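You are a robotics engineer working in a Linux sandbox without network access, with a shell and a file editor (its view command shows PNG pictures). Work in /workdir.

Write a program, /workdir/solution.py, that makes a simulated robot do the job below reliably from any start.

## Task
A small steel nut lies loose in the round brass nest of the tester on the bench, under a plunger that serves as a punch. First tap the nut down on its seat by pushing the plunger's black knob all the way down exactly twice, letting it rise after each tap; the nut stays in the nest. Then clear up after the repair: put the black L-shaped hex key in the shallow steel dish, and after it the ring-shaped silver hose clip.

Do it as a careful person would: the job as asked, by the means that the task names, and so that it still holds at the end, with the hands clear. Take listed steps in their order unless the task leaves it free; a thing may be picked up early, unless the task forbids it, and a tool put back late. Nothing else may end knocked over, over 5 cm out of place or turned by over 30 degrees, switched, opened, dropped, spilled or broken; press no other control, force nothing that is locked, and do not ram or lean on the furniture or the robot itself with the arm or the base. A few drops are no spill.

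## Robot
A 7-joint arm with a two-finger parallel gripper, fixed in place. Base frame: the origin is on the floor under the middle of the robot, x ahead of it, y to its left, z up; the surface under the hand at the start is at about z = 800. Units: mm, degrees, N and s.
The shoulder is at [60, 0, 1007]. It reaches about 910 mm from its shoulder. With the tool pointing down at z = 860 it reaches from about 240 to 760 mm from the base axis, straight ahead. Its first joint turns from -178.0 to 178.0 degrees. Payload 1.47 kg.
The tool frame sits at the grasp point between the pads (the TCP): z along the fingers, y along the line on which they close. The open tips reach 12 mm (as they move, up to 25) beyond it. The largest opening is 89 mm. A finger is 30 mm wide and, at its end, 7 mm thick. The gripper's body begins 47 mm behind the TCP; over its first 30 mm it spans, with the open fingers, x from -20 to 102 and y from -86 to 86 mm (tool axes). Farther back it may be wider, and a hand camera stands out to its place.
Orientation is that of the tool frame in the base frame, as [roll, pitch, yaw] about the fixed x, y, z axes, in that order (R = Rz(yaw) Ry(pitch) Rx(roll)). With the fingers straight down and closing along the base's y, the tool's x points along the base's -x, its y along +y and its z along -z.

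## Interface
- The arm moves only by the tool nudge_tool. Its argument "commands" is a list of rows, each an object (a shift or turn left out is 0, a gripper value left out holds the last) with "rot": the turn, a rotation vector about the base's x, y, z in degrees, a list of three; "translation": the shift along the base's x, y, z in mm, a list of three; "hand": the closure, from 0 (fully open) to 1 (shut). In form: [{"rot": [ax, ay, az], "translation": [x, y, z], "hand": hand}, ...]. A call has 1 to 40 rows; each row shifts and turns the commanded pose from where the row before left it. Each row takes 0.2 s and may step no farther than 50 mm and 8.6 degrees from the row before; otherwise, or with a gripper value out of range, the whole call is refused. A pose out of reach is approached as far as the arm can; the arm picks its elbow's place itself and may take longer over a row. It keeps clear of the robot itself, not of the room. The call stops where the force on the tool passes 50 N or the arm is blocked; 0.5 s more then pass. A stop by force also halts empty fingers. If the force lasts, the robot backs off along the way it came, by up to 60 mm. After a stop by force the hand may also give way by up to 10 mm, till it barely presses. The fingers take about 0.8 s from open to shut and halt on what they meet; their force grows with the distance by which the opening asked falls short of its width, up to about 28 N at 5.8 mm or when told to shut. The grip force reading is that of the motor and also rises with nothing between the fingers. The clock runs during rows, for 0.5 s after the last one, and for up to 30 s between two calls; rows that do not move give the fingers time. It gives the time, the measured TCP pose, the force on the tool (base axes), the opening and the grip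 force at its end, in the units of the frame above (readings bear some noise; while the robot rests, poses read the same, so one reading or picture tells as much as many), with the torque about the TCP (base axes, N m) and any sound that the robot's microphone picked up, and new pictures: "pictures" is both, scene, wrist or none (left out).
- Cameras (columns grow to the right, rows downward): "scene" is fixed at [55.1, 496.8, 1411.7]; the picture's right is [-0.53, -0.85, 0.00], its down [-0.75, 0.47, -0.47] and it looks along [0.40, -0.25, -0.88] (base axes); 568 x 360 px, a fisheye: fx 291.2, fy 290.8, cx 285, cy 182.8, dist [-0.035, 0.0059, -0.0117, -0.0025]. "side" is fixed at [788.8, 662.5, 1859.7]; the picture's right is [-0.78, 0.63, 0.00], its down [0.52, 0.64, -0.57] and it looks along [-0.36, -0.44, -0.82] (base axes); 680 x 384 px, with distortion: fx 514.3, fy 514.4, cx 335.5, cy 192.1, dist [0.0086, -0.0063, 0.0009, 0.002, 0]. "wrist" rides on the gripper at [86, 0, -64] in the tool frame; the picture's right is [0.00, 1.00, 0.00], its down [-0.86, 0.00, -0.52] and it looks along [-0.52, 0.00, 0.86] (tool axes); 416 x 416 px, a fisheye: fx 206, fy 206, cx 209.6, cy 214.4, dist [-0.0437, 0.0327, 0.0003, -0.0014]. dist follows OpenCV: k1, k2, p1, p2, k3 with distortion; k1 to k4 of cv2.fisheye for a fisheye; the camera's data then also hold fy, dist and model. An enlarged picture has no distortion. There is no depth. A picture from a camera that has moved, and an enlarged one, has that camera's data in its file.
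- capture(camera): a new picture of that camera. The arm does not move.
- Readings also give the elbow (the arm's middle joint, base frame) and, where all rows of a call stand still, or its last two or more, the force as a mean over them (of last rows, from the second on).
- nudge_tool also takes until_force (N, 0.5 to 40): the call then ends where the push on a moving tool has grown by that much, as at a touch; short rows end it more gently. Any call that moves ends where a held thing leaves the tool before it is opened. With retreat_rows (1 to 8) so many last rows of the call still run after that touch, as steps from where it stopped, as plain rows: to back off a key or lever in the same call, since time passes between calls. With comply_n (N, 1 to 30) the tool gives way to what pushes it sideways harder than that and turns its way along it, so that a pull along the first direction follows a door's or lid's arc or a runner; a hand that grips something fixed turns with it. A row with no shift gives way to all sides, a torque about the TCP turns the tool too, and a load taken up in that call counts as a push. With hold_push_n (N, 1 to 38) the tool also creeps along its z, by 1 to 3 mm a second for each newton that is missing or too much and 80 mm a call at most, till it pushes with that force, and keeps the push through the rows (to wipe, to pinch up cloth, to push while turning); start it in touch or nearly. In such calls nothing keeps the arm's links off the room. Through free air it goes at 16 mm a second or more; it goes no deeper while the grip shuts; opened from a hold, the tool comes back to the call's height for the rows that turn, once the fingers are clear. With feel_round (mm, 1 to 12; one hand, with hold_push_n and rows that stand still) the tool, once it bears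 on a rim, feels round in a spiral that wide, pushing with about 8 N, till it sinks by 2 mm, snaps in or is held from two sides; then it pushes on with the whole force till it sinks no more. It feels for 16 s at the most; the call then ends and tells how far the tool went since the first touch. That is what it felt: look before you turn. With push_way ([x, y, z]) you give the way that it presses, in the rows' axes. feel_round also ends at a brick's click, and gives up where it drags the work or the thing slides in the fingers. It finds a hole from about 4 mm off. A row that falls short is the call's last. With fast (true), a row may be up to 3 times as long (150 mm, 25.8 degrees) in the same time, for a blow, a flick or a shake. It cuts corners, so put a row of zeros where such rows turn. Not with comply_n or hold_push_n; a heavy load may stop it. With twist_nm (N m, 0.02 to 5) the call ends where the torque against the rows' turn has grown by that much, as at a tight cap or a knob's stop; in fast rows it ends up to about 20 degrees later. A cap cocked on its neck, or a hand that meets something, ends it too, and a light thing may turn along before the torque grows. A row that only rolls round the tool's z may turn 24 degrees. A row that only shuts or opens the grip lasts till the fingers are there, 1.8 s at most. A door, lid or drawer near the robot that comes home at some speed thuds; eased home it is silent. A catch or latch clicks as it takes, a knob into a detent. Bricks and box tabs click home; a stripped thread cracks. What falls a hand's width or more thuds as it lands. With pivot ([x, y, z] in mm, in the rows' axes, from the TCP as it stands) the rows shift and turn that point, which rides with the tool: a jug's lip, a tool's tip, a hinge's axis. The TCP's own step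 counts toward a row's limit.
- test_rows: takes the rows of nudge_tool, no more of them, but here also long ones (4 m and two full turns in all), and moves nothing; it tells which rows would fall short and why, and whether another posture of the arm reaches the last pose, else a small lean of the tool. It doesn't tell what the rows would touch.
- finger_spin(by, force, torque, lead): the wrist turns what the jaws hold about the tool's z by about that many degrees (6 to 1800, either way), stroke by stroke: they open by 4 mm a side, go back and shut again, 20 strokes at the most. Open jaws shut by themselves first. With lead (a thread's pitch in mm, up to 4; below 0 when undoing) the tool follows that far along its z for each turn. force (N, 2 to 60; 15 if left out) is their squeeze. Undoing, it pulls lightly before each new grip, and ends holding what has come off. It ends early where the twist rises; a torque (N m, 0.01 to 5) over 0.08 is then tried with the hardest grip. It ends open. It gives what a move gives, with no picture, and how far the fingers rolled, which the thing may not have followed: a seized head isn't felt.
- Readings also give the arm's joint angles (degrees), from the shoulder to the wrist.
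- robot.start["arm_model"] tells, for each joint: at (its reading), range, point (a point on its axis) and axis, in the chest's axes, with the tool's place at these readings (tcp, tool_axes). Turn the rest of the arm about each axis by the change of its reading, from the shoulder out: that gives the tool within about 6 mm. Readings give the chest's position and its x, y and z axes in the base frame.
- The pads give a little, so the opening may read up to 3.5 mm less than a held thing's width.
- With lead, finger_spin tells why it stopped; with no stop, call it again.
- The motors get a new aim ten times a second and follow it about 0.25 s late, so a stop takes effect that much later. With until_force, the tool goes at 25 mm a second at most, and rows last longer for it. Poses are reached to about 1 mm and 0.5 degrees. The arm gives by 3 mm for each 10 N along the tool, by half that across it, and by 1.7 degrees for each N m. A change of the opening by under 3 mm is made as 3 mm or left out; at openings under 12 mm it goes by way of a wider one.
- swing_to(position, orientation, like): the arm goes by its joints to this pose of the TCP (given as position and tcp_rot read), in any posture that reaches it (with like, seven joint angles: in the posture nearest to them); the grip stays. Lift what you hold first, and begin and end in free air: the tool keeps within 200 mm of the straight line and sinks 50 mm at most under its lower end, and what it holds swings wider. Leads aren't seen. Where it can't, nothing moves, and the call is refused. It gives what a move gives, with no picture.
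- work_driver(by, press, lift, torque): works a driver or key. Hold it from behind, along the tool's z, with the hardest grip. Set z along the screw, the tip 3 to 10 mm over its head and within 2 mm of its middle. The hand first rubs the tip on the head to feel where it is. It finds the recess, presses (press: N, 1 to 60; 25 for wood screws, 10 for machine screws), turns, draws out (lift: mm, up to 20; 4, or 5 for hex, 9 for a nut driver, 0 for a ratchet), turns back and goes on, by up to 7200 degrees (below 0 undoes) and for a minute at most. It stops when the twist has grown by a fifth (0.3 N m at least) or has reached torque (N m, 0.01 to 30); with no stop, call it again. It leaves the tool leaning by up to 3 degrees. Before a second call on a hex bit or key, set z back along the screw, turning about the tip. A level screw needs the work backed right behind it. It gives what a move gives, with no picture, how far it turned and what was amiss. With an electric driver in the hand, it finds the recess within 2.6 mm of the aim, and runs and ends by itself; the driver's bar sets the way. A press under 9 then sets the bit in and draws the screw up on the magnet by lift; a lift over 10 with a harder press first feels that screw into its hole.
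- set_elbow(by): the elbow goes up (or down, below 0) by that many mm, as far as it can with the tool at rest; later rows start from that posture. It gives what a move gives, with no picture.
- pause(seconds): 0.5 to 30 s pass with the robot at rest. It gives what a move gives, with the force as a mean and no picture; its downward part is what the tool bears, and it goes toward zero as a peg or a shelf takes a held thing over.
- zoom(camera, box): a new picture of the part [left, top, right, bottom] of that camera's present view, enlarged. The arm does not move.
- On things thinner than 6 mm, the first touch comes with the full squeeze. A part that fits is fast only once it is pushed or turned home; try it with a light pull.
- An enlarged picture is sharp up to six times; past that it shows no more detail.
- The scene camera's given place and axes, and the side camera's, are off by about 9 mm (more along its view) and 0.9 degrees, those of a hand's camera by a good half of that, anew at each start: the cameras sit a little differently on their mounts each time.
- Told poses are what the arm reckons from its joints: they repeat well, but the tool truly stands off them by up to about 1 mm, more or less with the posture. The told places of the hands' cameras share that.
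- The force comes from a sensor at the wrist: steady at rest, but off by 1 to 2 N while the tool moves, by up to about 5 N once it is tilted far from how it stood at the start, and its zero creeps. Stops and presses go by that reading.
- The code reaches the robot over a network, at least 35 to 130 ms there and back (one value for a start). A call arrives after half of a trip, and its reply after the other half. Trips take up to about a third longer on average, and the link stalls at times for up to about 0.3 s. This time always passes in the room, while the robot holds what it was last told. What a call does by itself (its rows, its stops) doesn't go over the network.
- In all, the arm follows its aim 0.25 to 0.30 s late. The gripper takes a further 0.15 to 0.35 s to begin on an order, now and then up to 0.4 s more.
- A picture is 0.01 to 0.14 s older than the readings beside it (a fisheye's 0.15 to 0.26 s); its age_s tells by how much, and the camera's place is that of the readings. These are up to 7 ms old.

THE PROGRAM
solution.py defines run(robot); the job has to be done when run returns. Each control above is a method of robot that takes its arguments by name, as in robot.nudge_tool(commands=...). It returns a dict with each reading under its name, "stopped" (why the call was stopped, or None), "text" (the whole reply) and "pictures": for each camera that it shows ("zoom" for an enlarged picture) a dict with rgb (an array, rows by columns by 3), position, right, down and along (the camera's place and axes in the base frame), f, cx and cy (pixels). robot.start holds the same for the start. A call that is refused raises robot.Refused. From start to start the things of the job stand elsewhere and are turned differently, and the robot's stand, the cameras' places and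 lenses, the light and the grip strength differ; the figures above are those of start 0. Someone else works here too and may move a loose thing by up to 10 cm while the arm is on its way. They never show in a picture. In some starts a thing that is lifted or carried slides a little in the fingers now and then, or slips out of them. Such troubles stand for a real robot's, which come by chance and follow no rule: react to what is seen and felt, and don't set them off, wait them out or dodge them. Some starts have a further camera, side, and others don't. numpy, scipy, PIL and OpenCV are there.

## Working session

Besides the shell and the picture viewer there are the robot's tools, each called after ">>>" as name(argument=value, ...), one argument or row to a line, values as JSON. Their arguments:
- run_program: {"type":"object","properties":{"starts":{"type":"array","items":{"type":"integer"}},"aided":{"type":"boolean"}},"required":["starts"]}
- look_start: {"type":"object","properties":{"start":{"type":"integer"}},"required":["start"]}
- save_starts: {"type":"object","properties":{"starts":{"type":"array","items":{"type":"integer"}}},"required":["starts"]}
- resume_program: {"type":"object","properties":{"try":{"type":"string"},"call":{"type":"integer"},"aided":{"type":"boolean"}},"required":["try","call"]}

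Start 0 reads:
time_s: 0.0
position: [181.1, 347.2, 1317.4]
tcp_rot: [180.0, 0.0, -180.0]
wrist_force: [0.0, 0.0, 0.0]
ft_torque: [0.0, 0.0, 0.0]
grip_width: 88.8
grasp_force: 0.1
joint angles: [74.5, 2.1, -4.1, 51.4, 0.2, 126.6, -109.4]
elbow: [80.0, 60.1, 1298.0]
chest position: [0.0, -0.0, 1006.9]
chest axes: [[1.0, 0.0004, 0.0], [-0.0004, 1.0, 0.0], [0.0, 0.0, 1.0]]
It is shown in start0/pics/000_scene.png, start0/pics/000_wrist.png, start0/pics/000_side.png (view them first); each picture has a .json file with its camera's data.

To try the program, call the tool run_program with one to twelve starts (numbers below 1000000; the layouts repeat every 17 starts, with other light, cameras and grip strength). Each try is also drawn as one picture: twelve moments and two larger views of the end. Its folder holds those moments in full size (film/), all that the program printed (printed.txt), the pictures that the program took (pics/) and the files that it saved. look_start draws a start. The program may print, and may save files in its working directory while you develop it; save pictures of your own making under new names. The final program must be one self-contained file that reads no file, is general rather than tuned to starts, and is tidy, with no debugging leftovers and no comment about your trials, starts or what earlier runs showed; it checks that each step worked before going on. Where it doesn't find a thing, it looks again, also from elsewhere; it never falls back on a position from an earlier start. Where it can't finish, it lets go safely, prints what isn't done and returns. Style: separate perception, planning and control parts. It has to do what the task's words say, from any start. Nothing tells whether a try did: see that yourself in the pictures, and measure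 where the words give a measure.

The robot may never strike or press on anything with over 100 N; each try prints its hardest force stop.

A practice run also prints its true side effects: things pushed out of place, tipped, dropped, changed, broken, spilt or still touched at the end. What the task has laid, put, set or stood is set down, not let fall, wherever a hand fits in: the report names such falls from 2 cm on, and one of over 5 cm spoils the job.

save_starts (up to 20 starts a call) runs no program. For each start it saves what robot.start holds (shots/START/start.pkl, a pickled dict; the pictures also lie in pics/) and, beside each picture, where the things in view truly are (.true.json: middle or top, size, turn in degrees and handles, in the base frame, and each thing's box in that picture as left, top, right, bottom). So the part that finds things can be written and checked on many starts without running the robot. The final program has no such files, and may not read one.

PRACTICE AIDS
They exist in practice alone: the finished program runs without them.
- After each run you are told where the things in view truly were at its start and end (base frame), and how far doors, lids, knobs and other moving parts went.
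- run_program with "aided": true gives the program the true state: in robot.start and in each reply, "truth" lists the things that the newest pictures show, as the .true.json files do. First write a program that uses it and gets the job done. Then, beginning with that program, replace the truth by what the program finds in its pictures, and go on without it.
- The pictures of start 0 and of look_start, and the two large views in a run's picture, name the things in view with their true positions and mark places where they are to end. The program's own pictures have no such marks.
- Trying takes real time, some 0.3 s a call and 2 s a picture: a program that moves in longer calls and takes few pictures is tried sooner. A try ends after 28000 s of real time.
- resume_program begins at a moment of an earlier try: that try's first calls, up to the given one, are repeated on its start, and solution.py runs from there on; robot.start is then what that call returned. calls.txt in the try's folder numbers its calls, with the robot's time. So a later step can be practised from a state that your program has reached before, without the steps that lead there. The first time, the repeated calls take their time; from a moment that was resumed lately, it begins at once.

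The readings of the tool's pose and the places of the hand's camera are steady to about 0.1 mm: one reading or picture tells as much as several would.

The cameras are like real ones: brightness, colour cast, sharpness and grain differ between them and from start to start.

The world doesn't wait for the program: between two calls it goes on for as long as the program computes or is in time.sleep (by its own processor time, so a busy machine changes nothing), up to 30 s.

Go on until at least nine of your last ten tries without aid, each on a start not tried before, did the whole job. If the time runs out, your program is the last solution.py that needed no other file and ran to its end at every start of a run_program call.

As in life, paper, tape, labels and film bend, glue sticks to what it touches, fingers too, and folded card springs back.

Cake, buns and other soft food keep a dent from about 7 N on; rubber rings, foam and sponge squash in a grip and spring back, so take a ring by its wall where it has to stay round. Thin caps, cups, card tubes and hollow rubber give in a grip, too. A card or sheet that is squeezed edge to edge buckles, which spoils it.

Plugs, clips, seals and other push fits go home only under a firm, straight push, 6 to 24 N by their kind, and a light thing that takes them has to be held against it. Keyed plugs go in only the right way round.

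```bash
cd /workdir; ls -laR . | head -50; cat start0/pics/*.json; nproc; python3 -c "import cv2,scipy,numpy,sys;print(cv2.__version__,scipy.__version__,numpy.__version__,sys.version)"; pip list 2>/dev/null
```

```text
.:
total 16
drwxr-xr-x  4 agent agent 4096 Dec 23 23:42 .
drwxr-xr-x 22 root  root  4096 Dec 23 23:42 ..
drwxr-xr-x  2 agent agent 4096 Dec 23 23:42 pics
drwxr-xr-x  3 agent agent 4096 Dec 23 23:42 start0

./pics:
total 8
drwxr-xr-x 2 agent agent 4096 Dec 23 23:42 .
drwxr-xr-x 4 agent agent 4096 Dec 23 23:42 ..

./start0:
total 12
drwxr-xr-x 3 agent agent 4096 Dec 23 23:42 .
drwxr-xr-x 4 agent agent 4096 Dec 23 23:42 ..
drwxr-xr-x 2 agent agent 4096 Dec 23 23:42 pics

./start0/pics:
total 888
drwxr-xr-x 2 agent agent   4096 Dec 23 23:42 .
drwxr-xr-x 3 agent agent   4096 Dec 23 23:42 ..
-rw-r--r-- 1 agent agent    272 Jan  1  1970 000_scene.json
-rw-r--r-- 1 agent agent 346212 Jan  1  1970 000_scene.png
-rw-r--r-- 1 agent agent    273 Jan  1  1970 000_side.json
-rw-r--r-- 1 agent agent 302486 Jan  1  1970 000_side.png
-rw-r--r-- 1 agent agent    268 Jan  1  1970 000_wrist.json
-rw-r--r-- 1 agent agent 233781 Jan  1  1970 000_wrist.png
{"position": [55.1, 496.8, 1411.7], "right": [-0.5313, -0.8472, 0.0], "down": [-0.7459, 0.4678, -0.4742], "along": [0.4017, -0.252, -0.8804], "f": 291.2, "cx": 285.0, "cy": 182.8, "fy": 290.8, "dist": [-0.035, 0.0059, -0.0117, -0.0025], "model": "fisheye", "age_s": 0.203}{"position": [788.8, 662.5, 1859.7], "right": [-0.7773, 0.6291, 0.0], "down": [0.5177, 0.6396, -0.5683], "along": [-0.3575, -0.4417, -0.8228], "f": 514.3, "cx": 335.5, "cy": 192.1, "fy": 514.4, "dist": [0.0086, -0.0063, 0.0009, 0.002, 0], "model": "radial", "age_s": 0.052}{"position": [96.1, 347.0, 1381.0], "right": [-0.0004, 1.0, -0.001], "down": [0.856, 0.0008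, 0.5169], "along": [0.5169, -0.0007, -0.856], "f": 206.0, "cx": 209.6, "cy": 214.4, "fy": 206.0, "dist": [-0.0437, 0.0327, 0.0003, -0.0014], "model": "fisheye", "age_s": 0.225}2
4.12.0 1.16.1 2.3.5 3.13.15 (main, Aug  5 2026, 12:25:43) [GCC 15.3.0]
```

View /workdir/start0/pics/000_scene.png

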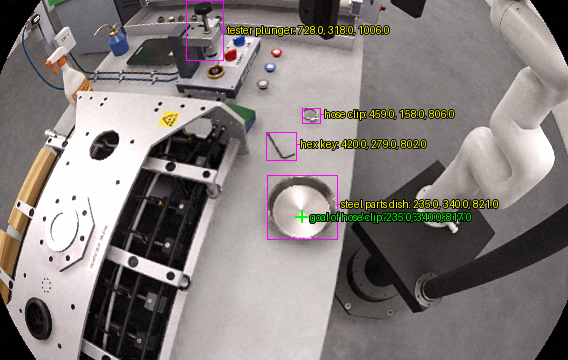

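View /workdir/start0/pics/000_wrist.png

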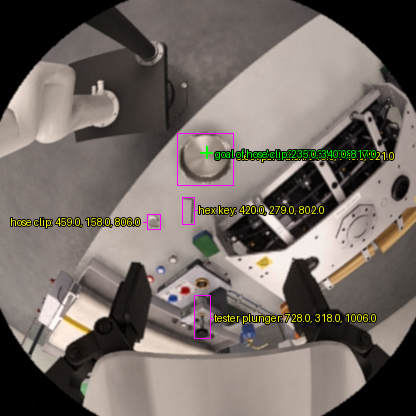

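View /workdir/start0/pics/000_side.png

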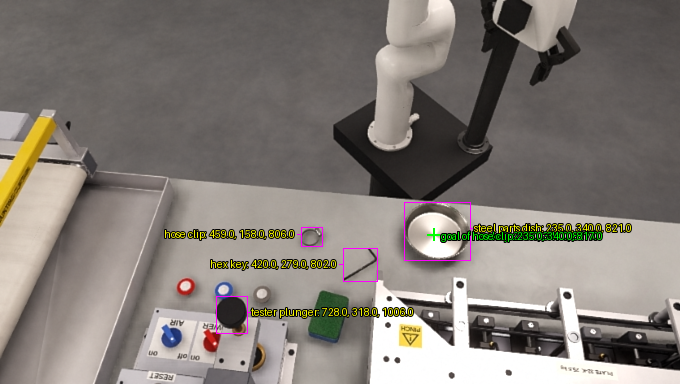

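>>> save_starts(
  starts=[0,1,2,3,4,5,6,7,8,9,10,11,12,13,14,15,16],
)

```text
shots/0: start.pkl, pics/000_scene.true.json, pics/000_wrist.true.json, pics/000_side.true.json
shots/1: start.pkl, pics/000_scene.true.json, pics/000_wrist.true.json, pics/000_side.true.json
shots/2: start.pkl, pics/000_scene.true.json, pics/000_wrist.true.json, pics/000_side.true.json
shots/3: start.pkl, pics/000_scene.true.json, pics/000_wrist.true.json, pics/000_side.true.json
shots/4: start.pkl, pics/000_scene.true.json, pics/000_wrist.true.json, pics/000_side.true.json
shots/5: start.pkl, pics/000_scene.true.json, pics/000_wrist.true.json, pics/000_side.true.json
shots/6: start.pkl, pics/000_scene.true.json, pics/000_wrist.true.json, pics/000_side.true.json
shots/7: start.pkl, pics/000_scene.true.json, pics/000_wrist.true.json, pics/000_side.true.json
shots/8: start.pkl, pics/000_scene.true.json, pics/000_wrist.true.json, pics/000_side.true.json
shots/9: start.pkl, pics/000_scene.true.json, pics/000_wrist.true.json, pics/000_side.true.json
shots/10: start.pkl, pics/000_scene.true.json, pics/000_wrist.true.json, pics/000_side.true.json
shots/11: start.pkl, pics/000_scene.true.json, pics/000_wrist.true.json, pics/000_side.true.json
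shots/12: start.pkl, pics/000_scene.true.json, pics/000_wrist.true.json, pics/000_side.true.json
shots/13: start.pkl, pics/000_scene.true.json, pics/000_wrist.true.json, pics/000_side.true.json
shots/14: start.pkl, pics/000_scene.true.json, pics/000_wrist.true.json, pics/000_side.true.json
shots/15: start.pkl, pics/000_scene.true.json, pics/000_wrist.true.json, pics/000_side.true.json
shots/16: start.pkl, pics/000_scene.true.json, pics/000_wrist.true.json, pics/000_side.true.json
```

```bash
cd /workdir; ls shots/0/pics; cat shots/0/pics/000_scene.true.json; echo; python3 -c "
import pickle,json,numpy as np
s=pickle.load(open('shots/0/start.pkl','rb'))
for k,v in s.items():
    if k!='pictures': print(k,v)
for k,v in s['pictures'].items(): print(k,{a:b for a,b in v.items() if a!='rgb'},v['rgb'].shape,v['rgb'].dtype)
for i in range(17):
    s=pickle.load(open(f'shots/{i}/start.pkl','rb'))
    print(i,s['position'],s['tcp_rot'],list(s['pictures']),s['pictures']['scene']['position'],s['pictures']['scene']['along'],[p['rgb'].shape for p in s['pictures'].values()])
    print(open(f'shots/{i}/pics/000_scene.true.json').read().replace('\n','').replace(' ','')[:900])
"
```

```text
000_scene.json
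000_scene.png
000_scene.true.json
000_side.json
000_side.png
000_side.true.json
000_wrist.json
000_wrist.png
000_wrist.true.json
{"time_s": 0.0, "things": [{"name": "tester plunger", "centre": [728.0, 318.0, 1006.0], "handles": [[728.0, 318.0, 1088.0]], "moves": "slides", "axis": [0.0, 0.0, -1.0], "now": -0.0, "shut_open": [0.0, 62.0], "box": [186, 0, 223, 60]}, {"name": "hex key", "centre": [420.0, 279.0, 802.0], "size": [95.0, 36.0, 5.0], "yaw": 175.0, "tilt": 0, "foot_top_z": [800.0, 805.0], "handles": [[431.0, 293.0, 802.0]], "box": [266, 132, 296, 160]}, {"name": "steel parts dish", "centre": [235.0, 340.0, 821.0], "size": [150.0, 146.0, 42.0], "yaw": -148.0, "tilt": 0, "foot_top_z": [800.0, 842.0], "box": [267, 175, 337, 239]}, {"name": "hose clip", "centre": [459.0, 158.0, 806.0], "size": [42.0, 49.0, 12.0], "yaw": -100.0, "tilt": 0, "foot_top_z": [800.0, 812.0], "box": [302, 108, 320, 123]}]}
stopped None
text time_s: 0.0
position: [181.1, 347.2, 1317.4]
tcp_rot: [180.0, 0.0, -180.0]
wrist_force: [0.0, 0.0, 0.0]
ft_torque: [0.0, 0.0, 0.0]
grip_width: 88.8
grasp_force: 0.1
joint angles: [74.5, 2.1, -4.1, 51.4, 0.2, 126.6, -109.4]
elbow: [80.0, 60.1, 1298.0]
chest position: [0.0, -0.0, 1006.9]
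chest axes: [[1.0, 0.0004, 0.0], [-0.0004, 1.0, 0.0], [0.0, 0.0, 1.0]]
time_s 0.0
position [181.1, 347.2, 1317.4]
tcp_rot [180.0, 0.0, -180.0]
wrist_force [0.0, 0.0, 0.0]
ft_torque [0.0, 0.0, 0.0]
grip_width 88.8
grasp_force 0.1
joint angles [74.5, 2.1, -4.1, 51.4, 0.2, 126.6, -109.4]
elbow [80.0, 60.1, 1298.0]
chest position [0.0, -0.0, 1006.9]
chest axes [[1.0, 0.0004, 0.0], [-0.0004, 1.0, 0.0], [0.0, 0.0, 1.0]]
arm_model {'at': [74.53, 2.08, -4.07, 51.35, 0.22, 126.59, -109.41], 'range': [[-175.0, 175.0], [-116.0, 118.0], [-175.0, 175.0], [-3.0, 181.0], [-175.0, 175.0], [-95.0, 178.0], [-175.0, 175.0]], 'point': [[60.0, 0.0, 0.0], [60.0, 0.0, 0.0], [62.8, 10.2, 292.8], [80.4, 59.7, 290.9], [156.2, 275.6, 557.2], [156.2, 275.6, 557.2], [181.4, 347.3, 460.2]], 'axis': [[0.0, 0.0, 1.0], [-0.9638, 0.2667, 0.0], [0.0097, 0.0349, 0.9993], [-0.9425, 0.3343, -0.0026], [0.267, 0.7574, 0.5959], [-0.9432, 0.3321, 0.0005], [-0.0006, -0.0002, -1.0]], 'slides': [False, False, False, False, False, False, False], 'tcp': [181.3, 347.3, 310.4], 'tool_axes': [[-1.0, -0.0001, 0.0006], [-0.0001, 1.0, -0.0002], [-0.0006, -0.0002, -1.0]]}
scene {'position': array([  55.1,  496.8, 1411.7]), 'right': array([-0.5313, -0.8472,  0.    ]), 'down': array([-0.7459,  0.4678, -0.4742]), 'along': array([ 0.4017, -0.252 , -0.8804]), 'f': 291.2, 'cx': 285.0, 'cy': 182.8, 'fy': 290.8, 'dist': array([-0.035 ,  0.0059, -0.0117, -0.0025]), 'model': 'fisheye', 'age_s': 0.203} (360, 568, 3) uint8
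wrist {'position': array([  96.1,  347. , 1381. ]), 'right': array([-4.e-04,  1.e+00, -1.e-03]), 'down': array([8.560e-01, 8.000e-04, 5.169e-01]), 'along': array([ 5.169e-01, -7.000e-04, -8.560e-01]), 'f': 206.0, 'cx': 209.6, 'cy': 214.4, 'fy': 206.0, 'dist': array([-0.0437,  0.0327,  0.0003, -0.0014]), 'model': 'fisheye', 'age_s': 0.225} (416, 416, 3) uint8
side {'position': array([ 788.8,  662.5, 1859.7]), 'right': array([-0.7773,  0.6291,  0.    ]), 'down': array([ 0.5177,  0.6396, -0.5683]), 'along': array([-0.3575, -0.4417, -0.8228]), 'f': 514.3, 'cx': 335.5, 'cy': 192.1, 'fy': 514.4, 'dist': array([ 0.0086, -0.0063,  0.0009,  0.002 ,  0.    ]), 'model': 'radial', 'age_s': 0.052} (384, 680, 3) uint8
0 [181.1, 347.2, 1317.4] [180.0, 0.0, -180.0] ['scene', 'wrist', 'side'] [  55.1  496.8 1411.7] [ 0.4017 -0.252  -0.8804] [(360, 568, 3), (416, 416, 3), (384, 680, 3)]
{"time_s":0.0,"things":[{"name":"testerplunger","centre":[728.0,318.0,1006.0],"handles":[[728.0,318.0,1088.0]],"moves":"slides","axis":[0.0,0.0,-1.0],"now":-0.0,"shut_open":[0.0,62.0],"box":[186,0,223,60]},{"name":"hexkey","centre":[420.0,279.0,802.0],"size":[95.0,36.0,5.0],"yaw":175.0,"tilt":0,"foot_top_z":[800.0,805.0],"handles":[[431.0,293.0,802.0]],"box":[266,132,296,160]},{"name":"steelpartsdish","centre":[235.0,340.0,821.0],"size":[150.0,146.0,42.0],"yaw":-148.0,"tilt":0,"foot_top_z":[800.0,842.0],"box":[267,175,337,239]},{"name":"hoseclip","centre":[459.0,158.0,806.0],"size":[42.0,49.0,12.0],"yaw":-100.0,"tilt":0,"foot_top_z":[800.0,812.0],"box":[302,108,320,123]}]}
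1 [78.2, 310.8, 1317.8] [180.0, 0.0, 180.0] ['scene', 'wrist', 'side'] [ 395.4 -644.5 1412.3] [-0.355   0.4283 -0.831 ] [(360, 568, 3), (416, 416, 3), (384, 680, 3)]
{"time_s":0.0,"things":[{"name":"testerplunger","centre":[657.0,389.0,1006.0],"handles":[[657.0,389.0,1088.0]],"moves":"slides","axis":[0.0,0.0,-1.0],"now":-0.0,"shut_open":[0.0,62.0],"box":[512,68,553,125]},{"name":"hexkey","centre":[339.0,199.0,802.0],"size":[95.0,36.0,5.0],"yaw":71.0,"tilt":0,"foot_top_z":[800.0,805.0],"handles":[[350.0,185.0,802.0]],"box":[425,107,442,125]},{"name":"steelpartsdish","centre":[188.0,348.0,821.0],"size":[150.0,146.0,42.0],"yaw":28.0,"tilt":0,"foot_top_z":[800.0,842.0],"box":[392,59,431,89]},{"name":"hoseclip","centre":[564.0,90.0,806.0],"size":[42.0,49.0,12.0],"yaw":103.0,"tilt":0,"foot_top_z":[800.0,812.0],"box":[471,162,485,174]}]}
2 [320.4, 14.3, 1317.9] [180.0, 0.0, 180.0] ['scene', 'wrist', 'side'] [ 228.9 -645.6 1574.9] [ 0.6926  0.3382 -0.6372] [(360, 568, 3), (416, 416, 3), (384, 680, 3)]
{"time_s":0.0,"things":[{"name":"testerplunger","centre":[622.0,354.0,1006.0],"handles":[[622.0,354.0,1088.0]],"moves":"slides","axis":[0.0,0.0,-1.0],"now":-0.0,"shut_open":[0.0,62.0],"box":[92,148,116,188]},{"name":"hexkey","centre":[368.0,93.0,802.0],"size":[95.0,36.0,5.0],"yaw":157.0,"tilt":0,"foot_top_z":[800.0,805.0],"handles":[[382.0,104.0,802.0]],"box":[102,262,128,288]},{"name":"steelpartsdish","centre":[207.0,332.0,821.0],"size":[150.0,146.0,42.0],"yaw":169.0,"tilt":0,"foot_top_z":[800.0,842.0],"box":[40,247,74,289]},{"name":"hoseclip","centre":[429.0,-29.0,806.0],"size":[42.0,49.0,12.0],"yaw":71.0,"tilt":0,"foot_top_z":[800.0,812.0],"box":[140,270,155,286]}]}
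3 [302.7, -104.7, 1317.7] [-180.0, 0.0, 179.9] ['scene', 'wrist', 'side'] [  58.6 -491.8 1578.3] [ 0.6706  0.6405 -0.3744] [(360, 568, 3), (416, 416, 3), (384, 680, 3)]
{"time_s":0.0,"things":[{"name":"testerplunger","centre":[690.0,-240.0,1006.0],"handles":[[690.0,-240.0,1088.0]],"moves":"slides","axis":[0.0,0.0,-1.0],"now":-0.0,"shut_open":[0.0,62.0],"box":[355,255,379,306]},{"name":"hexkey","centre":[399.0,-330.0,802.0],"size":[95.0,36.0,5.0],"yaw":-51.0,"tilt":0,"foot_top_z":[800.0,805.0],"handles":[[381.0,-332.0,802.0]],"box":[304,391,339,404]},{"name":"steelpartsdish","centre":[403.0,76.0,821.0],"size":[150.0,146.0,42.0],"yaw":15.0,"tilt":0,"foot_top_z":[800.0,842.0],"box":[202,298,250,337]},{"name":"hoseclip","centre":[387.0,-85.0,806.0],"size":[42.0,49.0,12.0],"yaw":149.0,"tilt":0,"foot_top_z":[800.0,812.0],"box":[249,345,264,360]}]}
4 [317.7, 40.6, 1318.1] [-180.0, 0.0, -180.0] ['scene', 'wrist', 'side'] [ 401.7  487.4 1422.2] [ 0.1349 -0.9889 -0.0616] [(360, 568, 3), (416, 416, 3), (384, 680, 3)]
{"time_s":0.0,"things":[{"name":"testerplunger","centre":[640.0,-290.0,1006.0],"handles":[[640.0,-290.0,1088.0]],"moves":"slides","axis":[0.0,0.0,-1.0],"now":-0.0,"shut_open":[0.0,62.0],"box":[236,274,254,326]},{"name":"hexkey","centre":[254.0,-348.0,802.0],"size":[95.0,36.0,5.0],"yaw":-171.0,"tilt":0,"foot_top_z":[800.0,805.0],"handles":[[261.0,-332.0,802.0]],"box":[351,341,378,351]},{"name":"steelpartsdish","centre":[266.0,132.0,821.0],"size":[150.0,146.0,42.0],"yaw":74.0,"tilt":0,"foot_top_z":[800.0,842.0],"box":[333,411,427,477]},{"name":"hoseclip","centre":[298.0,-147.0,806.0],"size":[42.0,49.0,12.0],"yaw":44.0,"tilt":0,"foot_top_z":[800.0,812.0],"box":[343,377,364,391]}]}
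5 [311.8, 75.1, 1317.7] [-180.0, 0.0, -180.0] ['scene', 'wrist', 'side'] [ 225.3  488.4 1424. ] [ 0.4155 -0.9062  0.0786] [(360, 568, 3), (416, 416, 3), (384, 680, 3)]
{"time_s":0.0,"things":[{"name":"testerplunger","centre":[640.0,-240.0,1006.0],"handles":[[640.0,-240.0,1088.0]],"moves":"slides","axis":[0.0,0.0,-1.0],"now":-0.0,"shut_open":[0.0,62.0],"box":[256,315,273,366]},{"name":"hexkey","centre":[305.0,-261.0,802.0],"size":[95.0,36.0,5.0],"yaw":131.0,"tilt":0,"foot_top_z":[800.0,805.0],"handles":[[323.0,-258.0,802.0]],"box":[352,395,385,417]},{"name":"steelpartsdish","centre":[269.0,9.0,821.0],"size":[150.0,146.0,42.0],"yaw":17.0,"tilt":0,"foot_top_z":[800.0,842.0],"box":[320,428,405,482]},{"name":"hoseclip","centre":[427.0,-246.0,806.0],"size":[42.0,49.0,12.0],"yaw":-37.0,"tilt":0,"foot_top_z":[800.0,812.0],"box":[320,397,337,408]}]}
6 [311.3, -75.1, 1318.0] [180.0, 0.0, -179.9] ['scene', 'wrist', 'side'] [ 392.4 -641.6 1417.2] [-0.5977  0.6606 -0.4543] [(360, 568, 3), (416, 416, 3), (384, 680, 3)]
{"time_s":0.0,"things":[{"name":"testerplunger","centre":[657.0,318.0,1006.0],"handles":[[657.0,318.0,1088.0]],"moves":"slides","axis":[0.0,0.0,-1.0],"now":-0.0,"shut_open":[0.0,62.0],"box":[523,199,549,248]},{"name":"hexkey","centre":[433.0,159.0,802.0],"size":[95.0,36.0,5.0],"yaw":-68.0,"tilt":0,"foot_top_z":[800.0,805.0],"handles":[[416.0,162.0,802.0]],"box":[447,264,466,290]},{"name":"steelpartsdish","centre":[261.0,295.0,821.0],"size":[150.0,146.0,42.0],"yaw":-59.0,"tilt":0,"foot_top_z":[800.0,842.0],"box":[407,217,446,250]},{"name":"hoseclip","centre":[429.0,1.0,806.0],"size":[42.0,49.0,12.0],"yaw":-88.0,"tilt":0,"foot_top_z":[800.0,812.0],"box":[433,297,452,315]}]}
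7 [315.0, -59.2, 1317.6] [-180.0, 0.1, 179.9] ['scene', 'wrist', 'side'] [ 393.3  489.2 1422.3] [-0.5252 -0.8489 -0.0603] [(360, 568, 3), (416, 416, 3), (384, 680, 3)]
{"time_s":0.0,"things":[{"name":"testerplunger","centre":[640.0,-290.0,1006.0],"handles":[[640.0,-290.0,1088.0]],"moves":"slides","axis":[0.0,0.0,-1.0],"now":-0.0,"shut_open":[0.0,62.0],"box":[52,284,82,345]},{"name":"hexkey","centre":[437.0,-212.0,802.0],"size":[95.0,36.0,5.0],"yaw":-91.0,"tilt":0,"foot_top_z":[800.0,805.0],"handles":[[422.0,-202.0,802.0]],"box":[138,368,156,390]},{"name":"steelpartsdish","centre":[300.0,128.0,821.0],"size":[150.0,146.0,42.0],"yaw":-33.0,"tilt":0,"foot_top_z":[800.0,842.0],"box":[187,416,270,472]},{"name":"hoseclip","centre":[225.0,-91.0,806.0],"size":[42.0,49.0,12.0],"yaw":-160.0,"tilt":0,"foot_top_z":[800.0,812.0],"box":[216,384,237,398]}]}
8 [315.3, -56.9, 1318.0] [-180.0, 0.0, -179.9] ['scene', 'wrist', 'side'] [ 404.9 -494.  1572.9] [ 0.3871  0.4661 -0.7956] [(360, 568, 3), (416, 416, 3), (384, 680, 3)]
{"time_s":0.0,"things":[{"name":"testerplunger","centre":[728.0,318.0,1006.0],"handles":[[728.0,318.0,1088.0]],"moves":"slides","axis":[0.0,0.0,-1.0],"now":-0.0,"shut_open":[0.0,62.0],"box":[188,67,213,114]},{"name":"hexkey","centre":[571.0,50.0,802.0],"size":[95.0,36.0,5.0],"yaw":-139.0,"tilt":0,"foot_top_z":[800.0,805.0],"handles":[[568.0,68.0,802.0]],"box":[202,185,212,211]},{"name":"steelpartsdish","centre":[196.0,397.0,821.0],"size":[150.0,146.0,42.0],"yaw":-5.0,"tilt":0,"foot_top_z":[800.0,842.0],"box":[72,168,103,204]},{"name":"hoseclip","centre":[488.0,198.0,806.0],"size":[42.0,49.0,12.0],"yaw":36.0,"tilt":0,"foot_top_z":[800.0,812.0],"box":[163,176,178,188]}]}
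9 [223.2, 229.8, 1317.9] [-180.0, 0.0, -179.9] ['scene', 'wrist', 'side'] [ 229.2 -494.7 1575.8] [ 0.7183  0.4115 -0.561 ] [(360, 568, 3), (416, 416, 3), (384, 680, 3)]
{"time_s":0.0,"things":[{"name":"testerplunger","centre":[657.0,318.0,1006.0],"handles":[[657.0,318.0,1088.0]],"moves":"slides","axis":[0.0,0.0,-1.0],"now":-0.0,"shut_open":[0.0,62.0],"box":[136,171,158,215]},{"name":"hexkey","centre":[489.0,97.0,802.0],"size":[95.0,36.0,5.0],"yaw":53.0,"tilt":0,"foot_top_z":[800.0,805.0],"handles":[[495.0,80.0,802.0]],"box":[164,277,178,300]},{"name":"steelpartsdish","centre":[172.0,311.0,821.0],"size":[150.0,146.0,42.0],"yaw":-165.0,"tilt":0,"foot_top_z":[800.0,842.0],"box":[49,282,97,335]},{"name":"hoseclip","centre":[372.0,197.0,806.0],"size":[42.0,49.0,12.0],"yaw":-158.0,"tilt":0,"foot_top_z":[800.0,812.0],"box":[121,289,138,304]}]}
10 [203.8, 334.3, 1317.5] [180.0, -0.1, -179.8] ['scene', 'wrist', 'side'] [ 397.1  640.9 1574.6] [-0.2264 -0.7168 -0.6595] [(360, 568, 3), (416, 416, 3), (384, 680, 3)]
{"time_s":0.0,"things":[{"name":"testerplunger","centre":[657.0,318.0,1006.0],"handles":[[657.0,318.0,1088.0]],"moves":"slides","axis":[0.0,0.0,-1.0],"now":-0.0,"shut_open":[0.0,62.0],"box":[106,274,153,325]},{"name":"hexkey","centre":[482.0,127.0,802.0],"size":[95.0,36.0,5.0],"yaw":-7.0,"tilt":0,"foot_top_z":[800.0,805.0],"handles":[[471.0,114.0,802.0]],"box":[195,263,226,279]},{"name":"steelpartsdish","centre":[100.0,372.0,821.0],"size":[150.0,146.0,42.0],"yaw":-115.0,"tilt":0,"foot_top_z":[800.0,842.0],"box":[330,275,387,327]},{"name":"hoseclip","centre":[366.0,74.0,806.0],"size":[42.0,49.0,12.0],"yaw":35.0,"tilt":0,"foot_top_z":[800.0,812.0],"box":[234,243,251,257]}]}
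11 [233.3, -220.2, 1317.7] [-180.0, 0.0, -180.0] ['scene', 'wrist', 'side'] [  57.8  496.4 1413.6] [ 0.6095 -0.2845 -0.74  ] [(360, 568, 3), (416, 416, 3), (384, 680, 3)]
{"time_s":0.0,"things":[{"name":"testerplunger","centre":[640.0,-190.0,1006.0],"handles":[[640.0,-190.0,1088.0]],"moves":"slides","axis":[0.0,0.0,-1.0],"now":-0.0,"shut_open":[0.0,62.0],"box":[384,58,414,109]},{"name":"hexkey","centre":[365.0,-224.0,802.0],"size":[95.0,36.0,5.0],"yaw":10.0,"tilt":0,"foot_top_z":[800.0,805.0],"handles":[[358.0,-241.0,802.0]],"box":[429,168,455,185]},{"name":"steelpartsdish","centre":[276.0,95.0,821.0],"size":[150.0,146.0,42.0],"yaw":-66.0,"tilt":0,"foot_top_z":[800.0,842.0],"box":[362,205,421,260]},{"name":"hoseclip","centre":[284.0,-312.0,806.0],"size":[42.0,49.0,12.0],"yaw":-101.0,"tilt":0,"foot_top_z":[800.0,812.0],"box":[466,179,479,191]}]}
12 [319.4, 29.0, 1317.4] [-179.9, -0.1, 179.9] ['scene', 'wrist', 'side'] [  51.   637.4 1421.2] [ 0.0795 -0.9862 -0.145 ] [(360, 568, 3), (416, 416, 3), (384, 680, 3)]
{"time_s":0.0,"things":[{"name":"testerplunger","centre":[657.0,318.0,1006.0],"handles":[[657.0,318.0,1088.0]],"moves":"slides","axis":[0.0,0.0,-1.0],"now":-0.0,"shut_open":[0.0,62.0],"box":[29,293,72,364]},{"name":"hexkey","centre":[454.0,106.0,802.0],"size":[95.0,36.0,5.0],"yaw":-100.0,"tilt":0,"foot_top_z":[800.0,805.0],"handles":[[441.0,118.0,802.0]],"box":[154,351,182,380]},{"name":"steelpartsdish","centre":[167.0,397.0,821.0],"size":[150.0,146.0,42.0],"yaw":139.0,"tilt":0,"foot_top_z":[800.0,842.0],"box":[189,426,279,486]},{"name":"hoseclip","centre":[442.0,238.0,806.0],"size":[42.0,49.0,12.0],"yaw":4.0,"tilt":0,"foot_top_z":[800.0,812.0],"box":[139,383,162,404]}]}
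13 [151.6, 282.2, 1338.8] [-179.9, 0.0, -180.0] ['scene', 'wrist', 'side'] [ 225.7  643.1 1413.8] [ 0.4458 -0.538  -0.7154] [(360, 568, 3), (416, 416, 3), (384, 680, 3)]
{"time_s":0.0,"things":[{"name":"testerplunger","centre":[657.0,318.0,1006.0],"handles":[[657.0,318.0,1088.0]],"moves":"slides","axis":[0.0,0.0,-1.0],"now":-0.0,"shut_open":[0.0,62.0],"box":[215,109,244,176]},{"name":"hexkey","centre":[334.0,100.0,802.0],"size":[95.0,36.0,5.0],"yaw":-82.0,"tilt":0,"foot_top_z":[800.0,805.0],"handles":[[318.0,107.0,802.0]],"box":[379,200,391,228]},{"name":"steelpartsdish","centre":[139.0,330.0,821.0],"size":[150.0,146.0,42.0],"yaw":43.0,"tilt":0,"foot_top_z":[800.0,842.0],"box":[373,274,447,349]},{"name":"hoseclip","centre":[535.0,103.0,806.0],"size":[42.0,49.0,12.0],"yaw":-135.0,"tilt":0,"foot_top_z":[800.0,812.0],"box":[315,173,329,187]}]}
14 [206.9, 244.4, 1317.9] [180.0, 0.0, -179.8] ['scene', 'wrist', 'side'] [  60.3  493.2 1580.1] [ 0.8116 -0.5385 -0.2265] [(360, 568, 3), (416, 416, 3), (384, 680, 3)]
{"time_s":0.0,"things":[{"name":"testerplunger","centre":[693.0,354.0,1006.0],"handles":[[693.0,354.0,1088.0]],"moves":"slides","axis":[0.0,0.0,-1.0],"now":-0.0,"shut_open":[0.0,62.0],"box":[192,299,217,349]},{"name":"hexkey","centre":[481.0,36.0,802.0],"size":[95.0,36.0,5.0],"yaw":37.0,"tilt":0,"foot_top_z":[800.0,805.0],"handles":[[482.0,18.0,802.0]],"box":[318,363,350,372]},{"name":"steelpartsdish","centre":[237.0,303.0,821.0],"size":[150.0,146.0,42.0],"yaw":81.0,"tilt":0,"foot_top_z":[800.0,842.0],"box":[281,432,352,480]},{"name":"hoseclip","centre":[353.0,194.0,806.0],"size":[42.0,49.0,12.0],"yaw":-24.0,"tilt":0,"foot_top_z":[800.0,812.0],"box":[309,411,329,425]}]}
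15 [321.3, 156.5, 1339.2] [179.9, 0.0, 180.0] ['scene', 'wrist', 'side'] [  59.4  642.  1579.4] [ 0.7326 -0.6209 -0.2789] [(360, 568, 3), (416, 416, 3), (384, 680, 3)]
{"time_s":0.0,"things":[{"name":"testerplunger","centre":[693.0,354.0,1006.0],"handles":[[693.0,354.0,1088.0]],"moves":"slides","axis":[0.0,0.0,-1.0],"now":-0.0,"shut_open":[0.0,62.0],"box":[209,280,230,331]},{"name":"hexkey","centre":[472.0,33.0,802.0],"size":[95.0,36.0,5.0],"yaw":-58.0,"tilt":0,"foot_top_z":[800.0,805.0],"handles":[[454.0,33.0,802.0]],"box":[337,332,350,353]},{"name":"steelpartsdish","centre":[170.0,467.0,821.0],"size":[150.0,146.0,42.0],"yaw":-108.0,"tilt":0,"foot_top_z":[800.0,842.0],"box":[278,446,355,491]},{"name":"hoseclip","centre":[518.0,176.0,806.0],"size":[42.0,49.0,12.0],"yaw":-39.0,"tilt":0,"foot_top_z":[800.0,812.0],"box":[295,350,311,361]}]}
16 [304.1, -100.5, 1318.2] [180.0, 0.0, -179.9] ['scene', 'wrist', 'side'] [  55.9  488.7 1421.9] [ 0.4591 -0.8842 -0.0867] [(360, 568, 3), (416, 416, 3), (384, 680, 3)]
{"time_s":0.0,"things":[{"name":"testerplunger","centre":[657.0,318.0,1006.0],"handles":[[657.0,318.0,1088.0]],"moves":"slides","axis":[0.0,0.0,-1.0],"now":-0.0,"shut_open":[0.0,62.0],"box":[67,309,110,379]},{"name":"hexkey","centre":[518.0,73.0,802.0],"size":[95.0,36.0,5.0],"yaw":9.0,"tilt":0,"foot_top_z":[800.0,805.0],"handles":[[511.0,57.0,802.0]],"box":[190,376,227,389]},{"name":"steelpartsdish","centre":[237.0,232.0,821.0],"size":[150.0,146.0,42.0],"yaw":20.0,"tilt":0,"foot_top_z":[800.0,842.0],"box":[221,431,307,483]},{"name":"hoseclip","centre":[405.0,53.0,806.0],"size":[42.0,49.0,12.0],"yaw":14.0,"tilt":0,"foot_top_z":[800.0,812.0],"box":[237,389,255,405]}]}
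```

```bash
cd /workdir; mkdir -p v; python3 -c "
import pickle,json,numpy as np,cv2
for cam,n in (('scene',3),('wrist',5),('side',3)):
    ims=[]
    for i in range(17):
        s=pickle.load(open(f'shots/{i}/start.pkl','rb'))
        im=s['pictures'][cam]['rgb'][:,:,::-1].copy()
        cv2.putText(im,str(i),(5,25),0,0.8,(0,255,255),2)
        ims.append(im)
    while len(ims)%n: ims.append(ims[0]*0)
    cv2.imwrite(f'v/all_{cam}.jpg',np.vstack([np.hstack(ims[k:k+n]) for k in range(0,len(ims),n)]))
"
```

```text
(no output)
```

View /workdir/v/all_scene.jpg

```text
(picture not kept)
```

View /workdir/v/all_wrist.jpg

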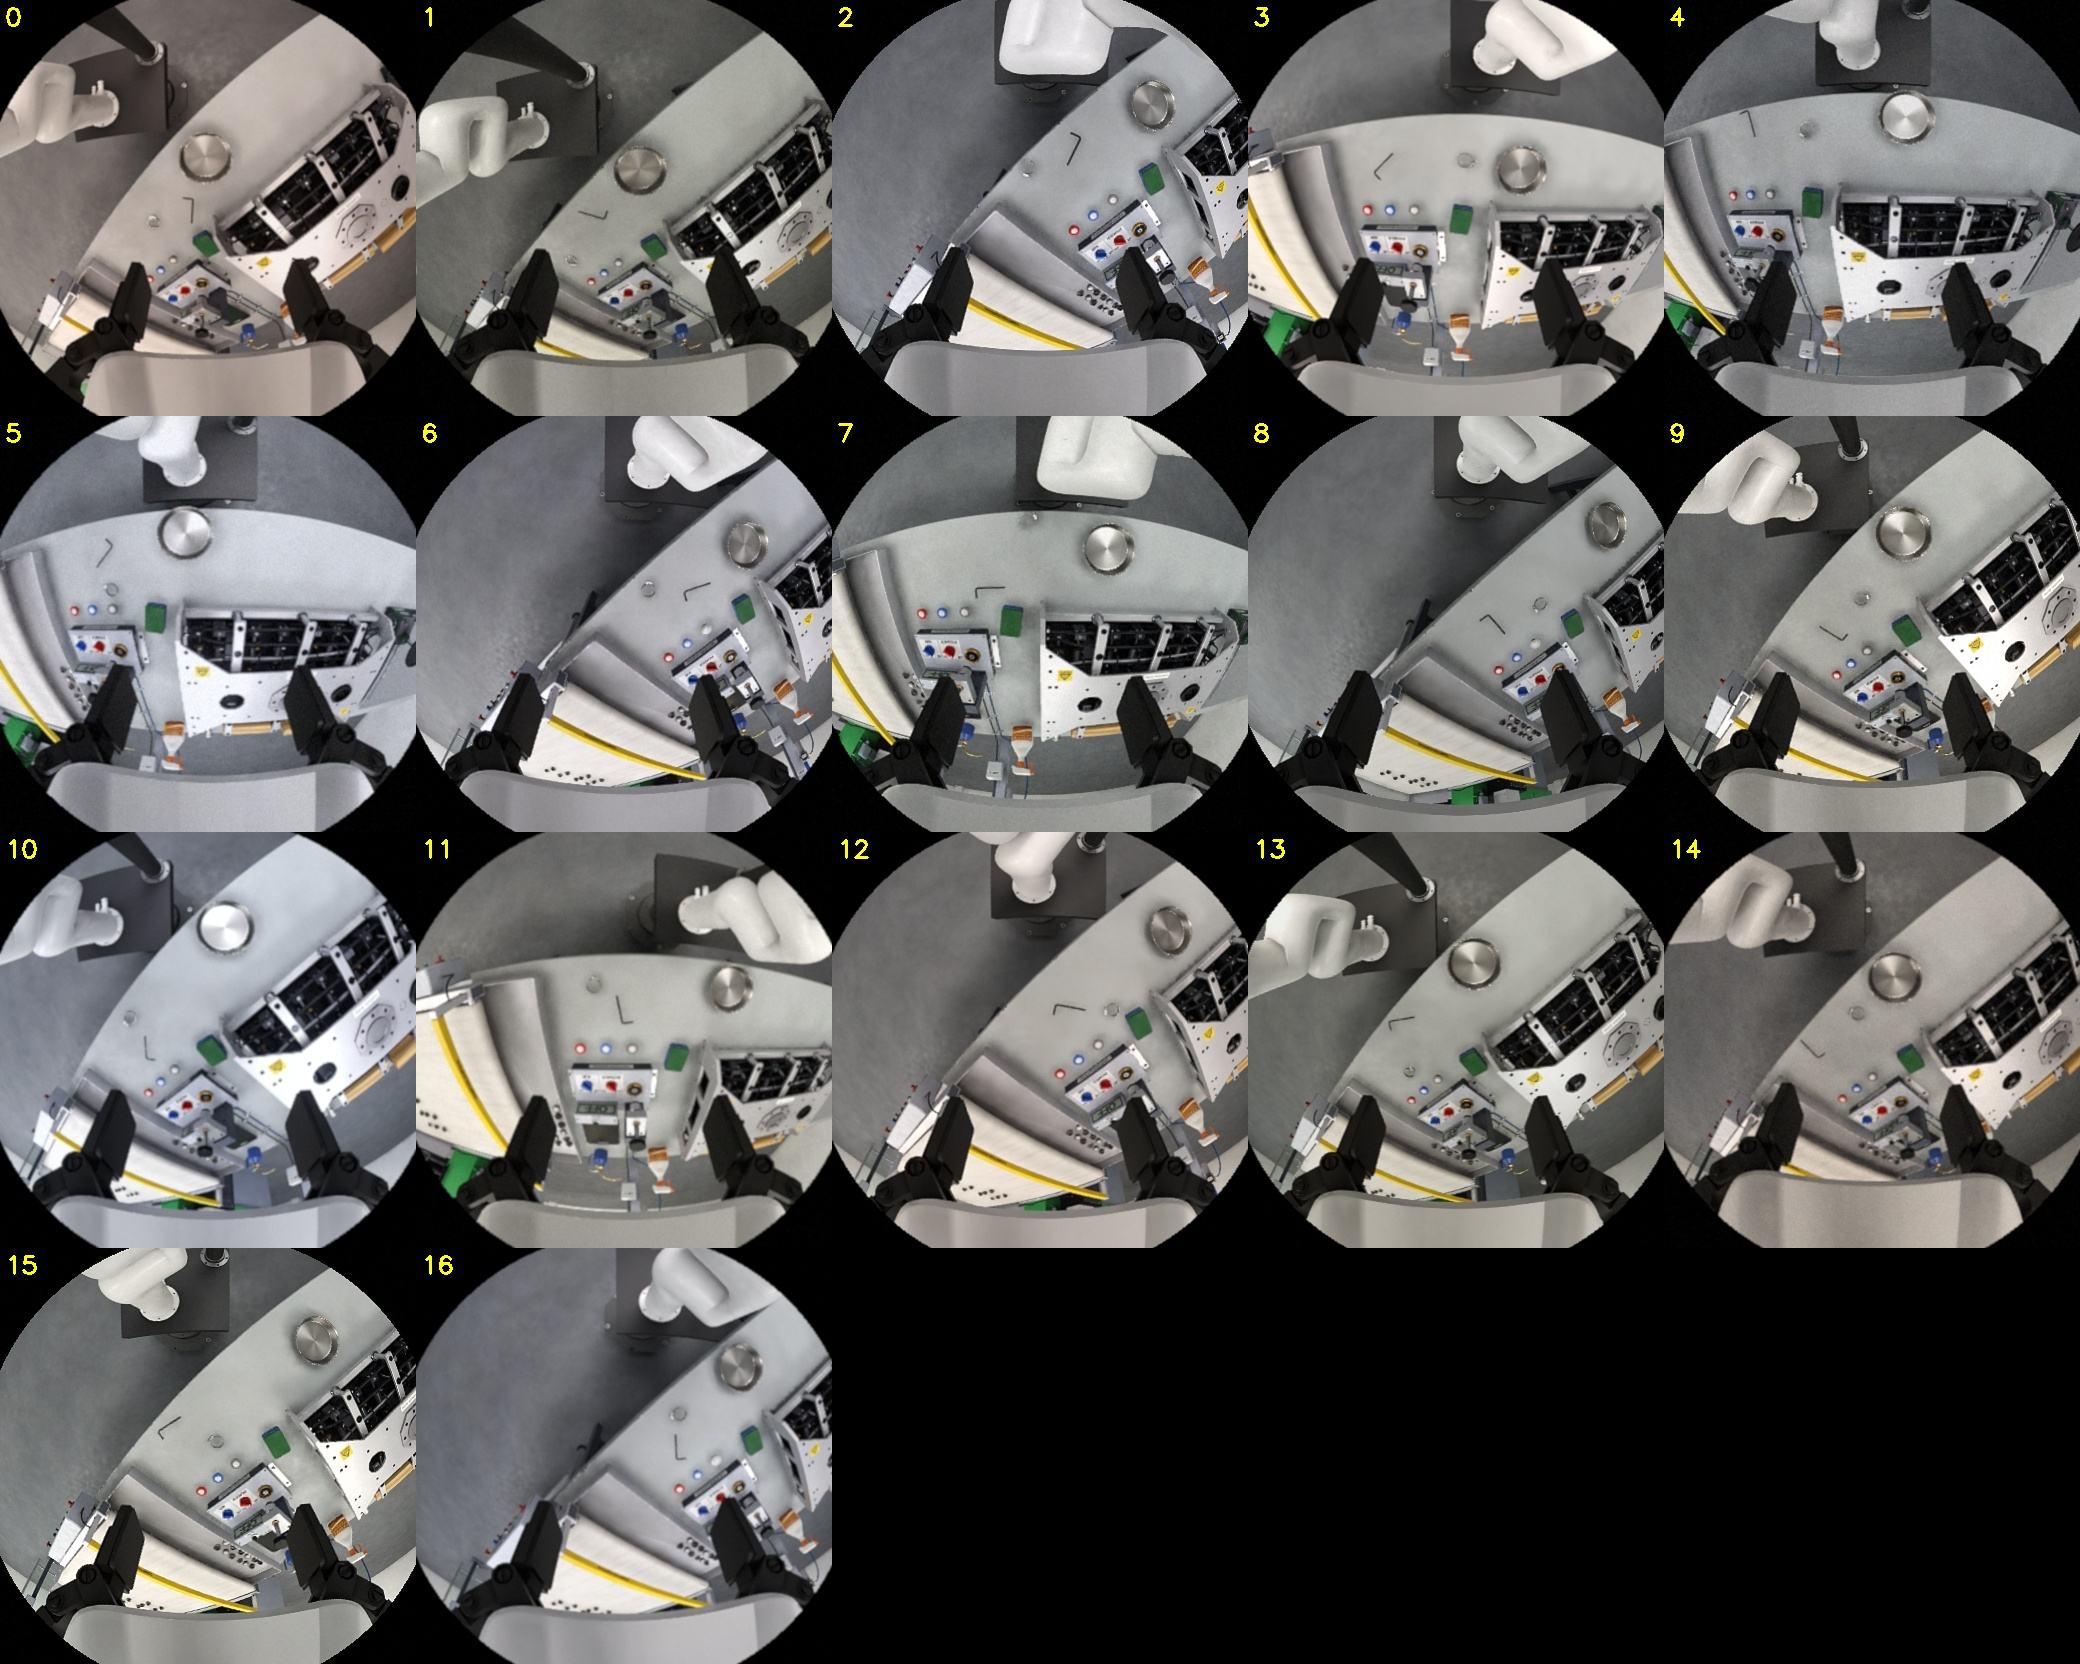

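View /workdir/v/all_side.jpg

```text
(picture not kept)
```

```bash
cd /workdir; cat > solution.py <<'EOF'
import numpy as np, pickle
from scipy.spatial.transform import Rotation as Rot
def Rm(rpy): return Rot.from_euler('xyz',rpy,degrees=True).as_matrix()
def rpy(R): return Rot.from_matrix(R).as_euler('xyz',degrees=True).tolist()
def down(yaw,tilt=0): return Rm([0,0,yaw])@Rm([0,-tilt,0])@Rm([180,0,0])
LOG=[]
class A:
    def __init__(s,r): s.r=r; s.s=r.start
    def up(s,o,tag=''):
        if 'position' in o: s.s=o
        LOG.append((tag,o)); return o
    def go(s,p,R=None,hand=None,step=40,**k):
        p0=np.array(s.s['position']);R0=Rm(s.s['tcp_rot'])
        d=np.array(p,float)-p0; w=np.zeros(3) if R is None else Rot.from_matrix(R@R0.T).as_rotvec(degrees=True)
        n=int(max(1,np.ceil(np.linalg.norm(d)/step),np.ceil(np.linalg.norm(w)/8)))
        row={'translation':(d/n).tolist(),'rot':(w/n).tolist()}
        if hand is not None: row['hand']=hand
        o=s.up(s.r.nudge_tool(commands=[row]*n,**k)); print('go',np.round(p,1),o['time_s'],o['position'],o['tcp_rot'],o['wrist_force'],o['grip_width'],o['stopped'],o['joint angles']);return o
    def hand(s,h):
        o=s.up(s.r.nudge_tool(commands=[{'hand':h}]));print('hand',h,o['time_s'],o['grip_width'],o['grasp_force'],o['wrist_force'],o['position'])
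def run(robot):
    a=A(robot)
    T={t['name']:t for t in (robot.start['truth']['things'] if isinstance(robot.start['truth'],dict) else robot.start['truth'])}
    print(T)
    az=lambda p: np.degrees(np.arctan2(p[1],p[0]-60))
    o=a.up(robot.zoom(camera='wrist',box=[108,108,308,308]),'z0');print(o['text'],{k:v for k,v in o['pictures']['zoom'].items() if k!='rgb'},o['pictures']['zoom']['rgb'].shape,list(o))
    k=np.array(T['tester plunger']['handles'][0]); A0=az(k); u=np.array([np.cos(np.radians(A0)),np.sin(np.radians(A0)),0])
    p=np.array([60,0,1250])+u*400
    o=a.up(robot.swing_to(position=p.tolist(),orientation=rpy(down(A0,31)),like=[A0,0,0,60,0,40,0]));print(o['text'])
    a.up(robot.capture(camera='wrist'),'sv')
    a.go(k+[0,0,90]-u*60,down(A0,45))
    a.up(robot.capture(camera='wrist'),'k');a.up(robot.zoom(camera='wrist',box=[108,108,308,308]),'kz')
    a.hand(1)
    a.go(k+[0,0,45]-u*7)
    a.up(robot.capture(camera='wrist'),'k2')
    o=a.go(k+[0,0,15]-u*7,until_force=2);print(o['text'])
    for i in range(22):
        o=a.go(np.array(a.s['position'])-[0,0,4],until_force=12)
        if o['wrist_force'][2]>28: break
    print(o['text'])
    a.up(robot.capture(camera='side'),'s')
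    a.go(k+[0,0,70]-u*7,step=15)
    a.hand(0)
    a.go(np.array([60,0,1150])+u*400,down(A0,0))
    for n in ['hex key','hose clip','steel parts dish']:
        c=np.array(T[n]['centre']); 
        a.go([c[0],c[1],960],down(az(c)))
        a.up(robot.capture(camera='wrist'),n);a.up(robot.zoom(camera='wrist',box=[128,90,288,250]),n+'z')
    a.go([330,200,960],down(30))
    for h in (0,0.3,0.5,0.7,0.85,1):
        a.hand(h)
        a.go([330,200,835])
        a.go([330,200,805],until_force=3,step=2)
        print(a.up(robot.pause(seconds=0.5))['wrist_force'])
        a.go([330,200,835])
    a.up(robot.capture(camera='wrist'),'closed')
    a.go([330,200,960])
    pickle.dump(LOG,open('log.pkl','wb'))
EOF
```

```text
(no output)
```

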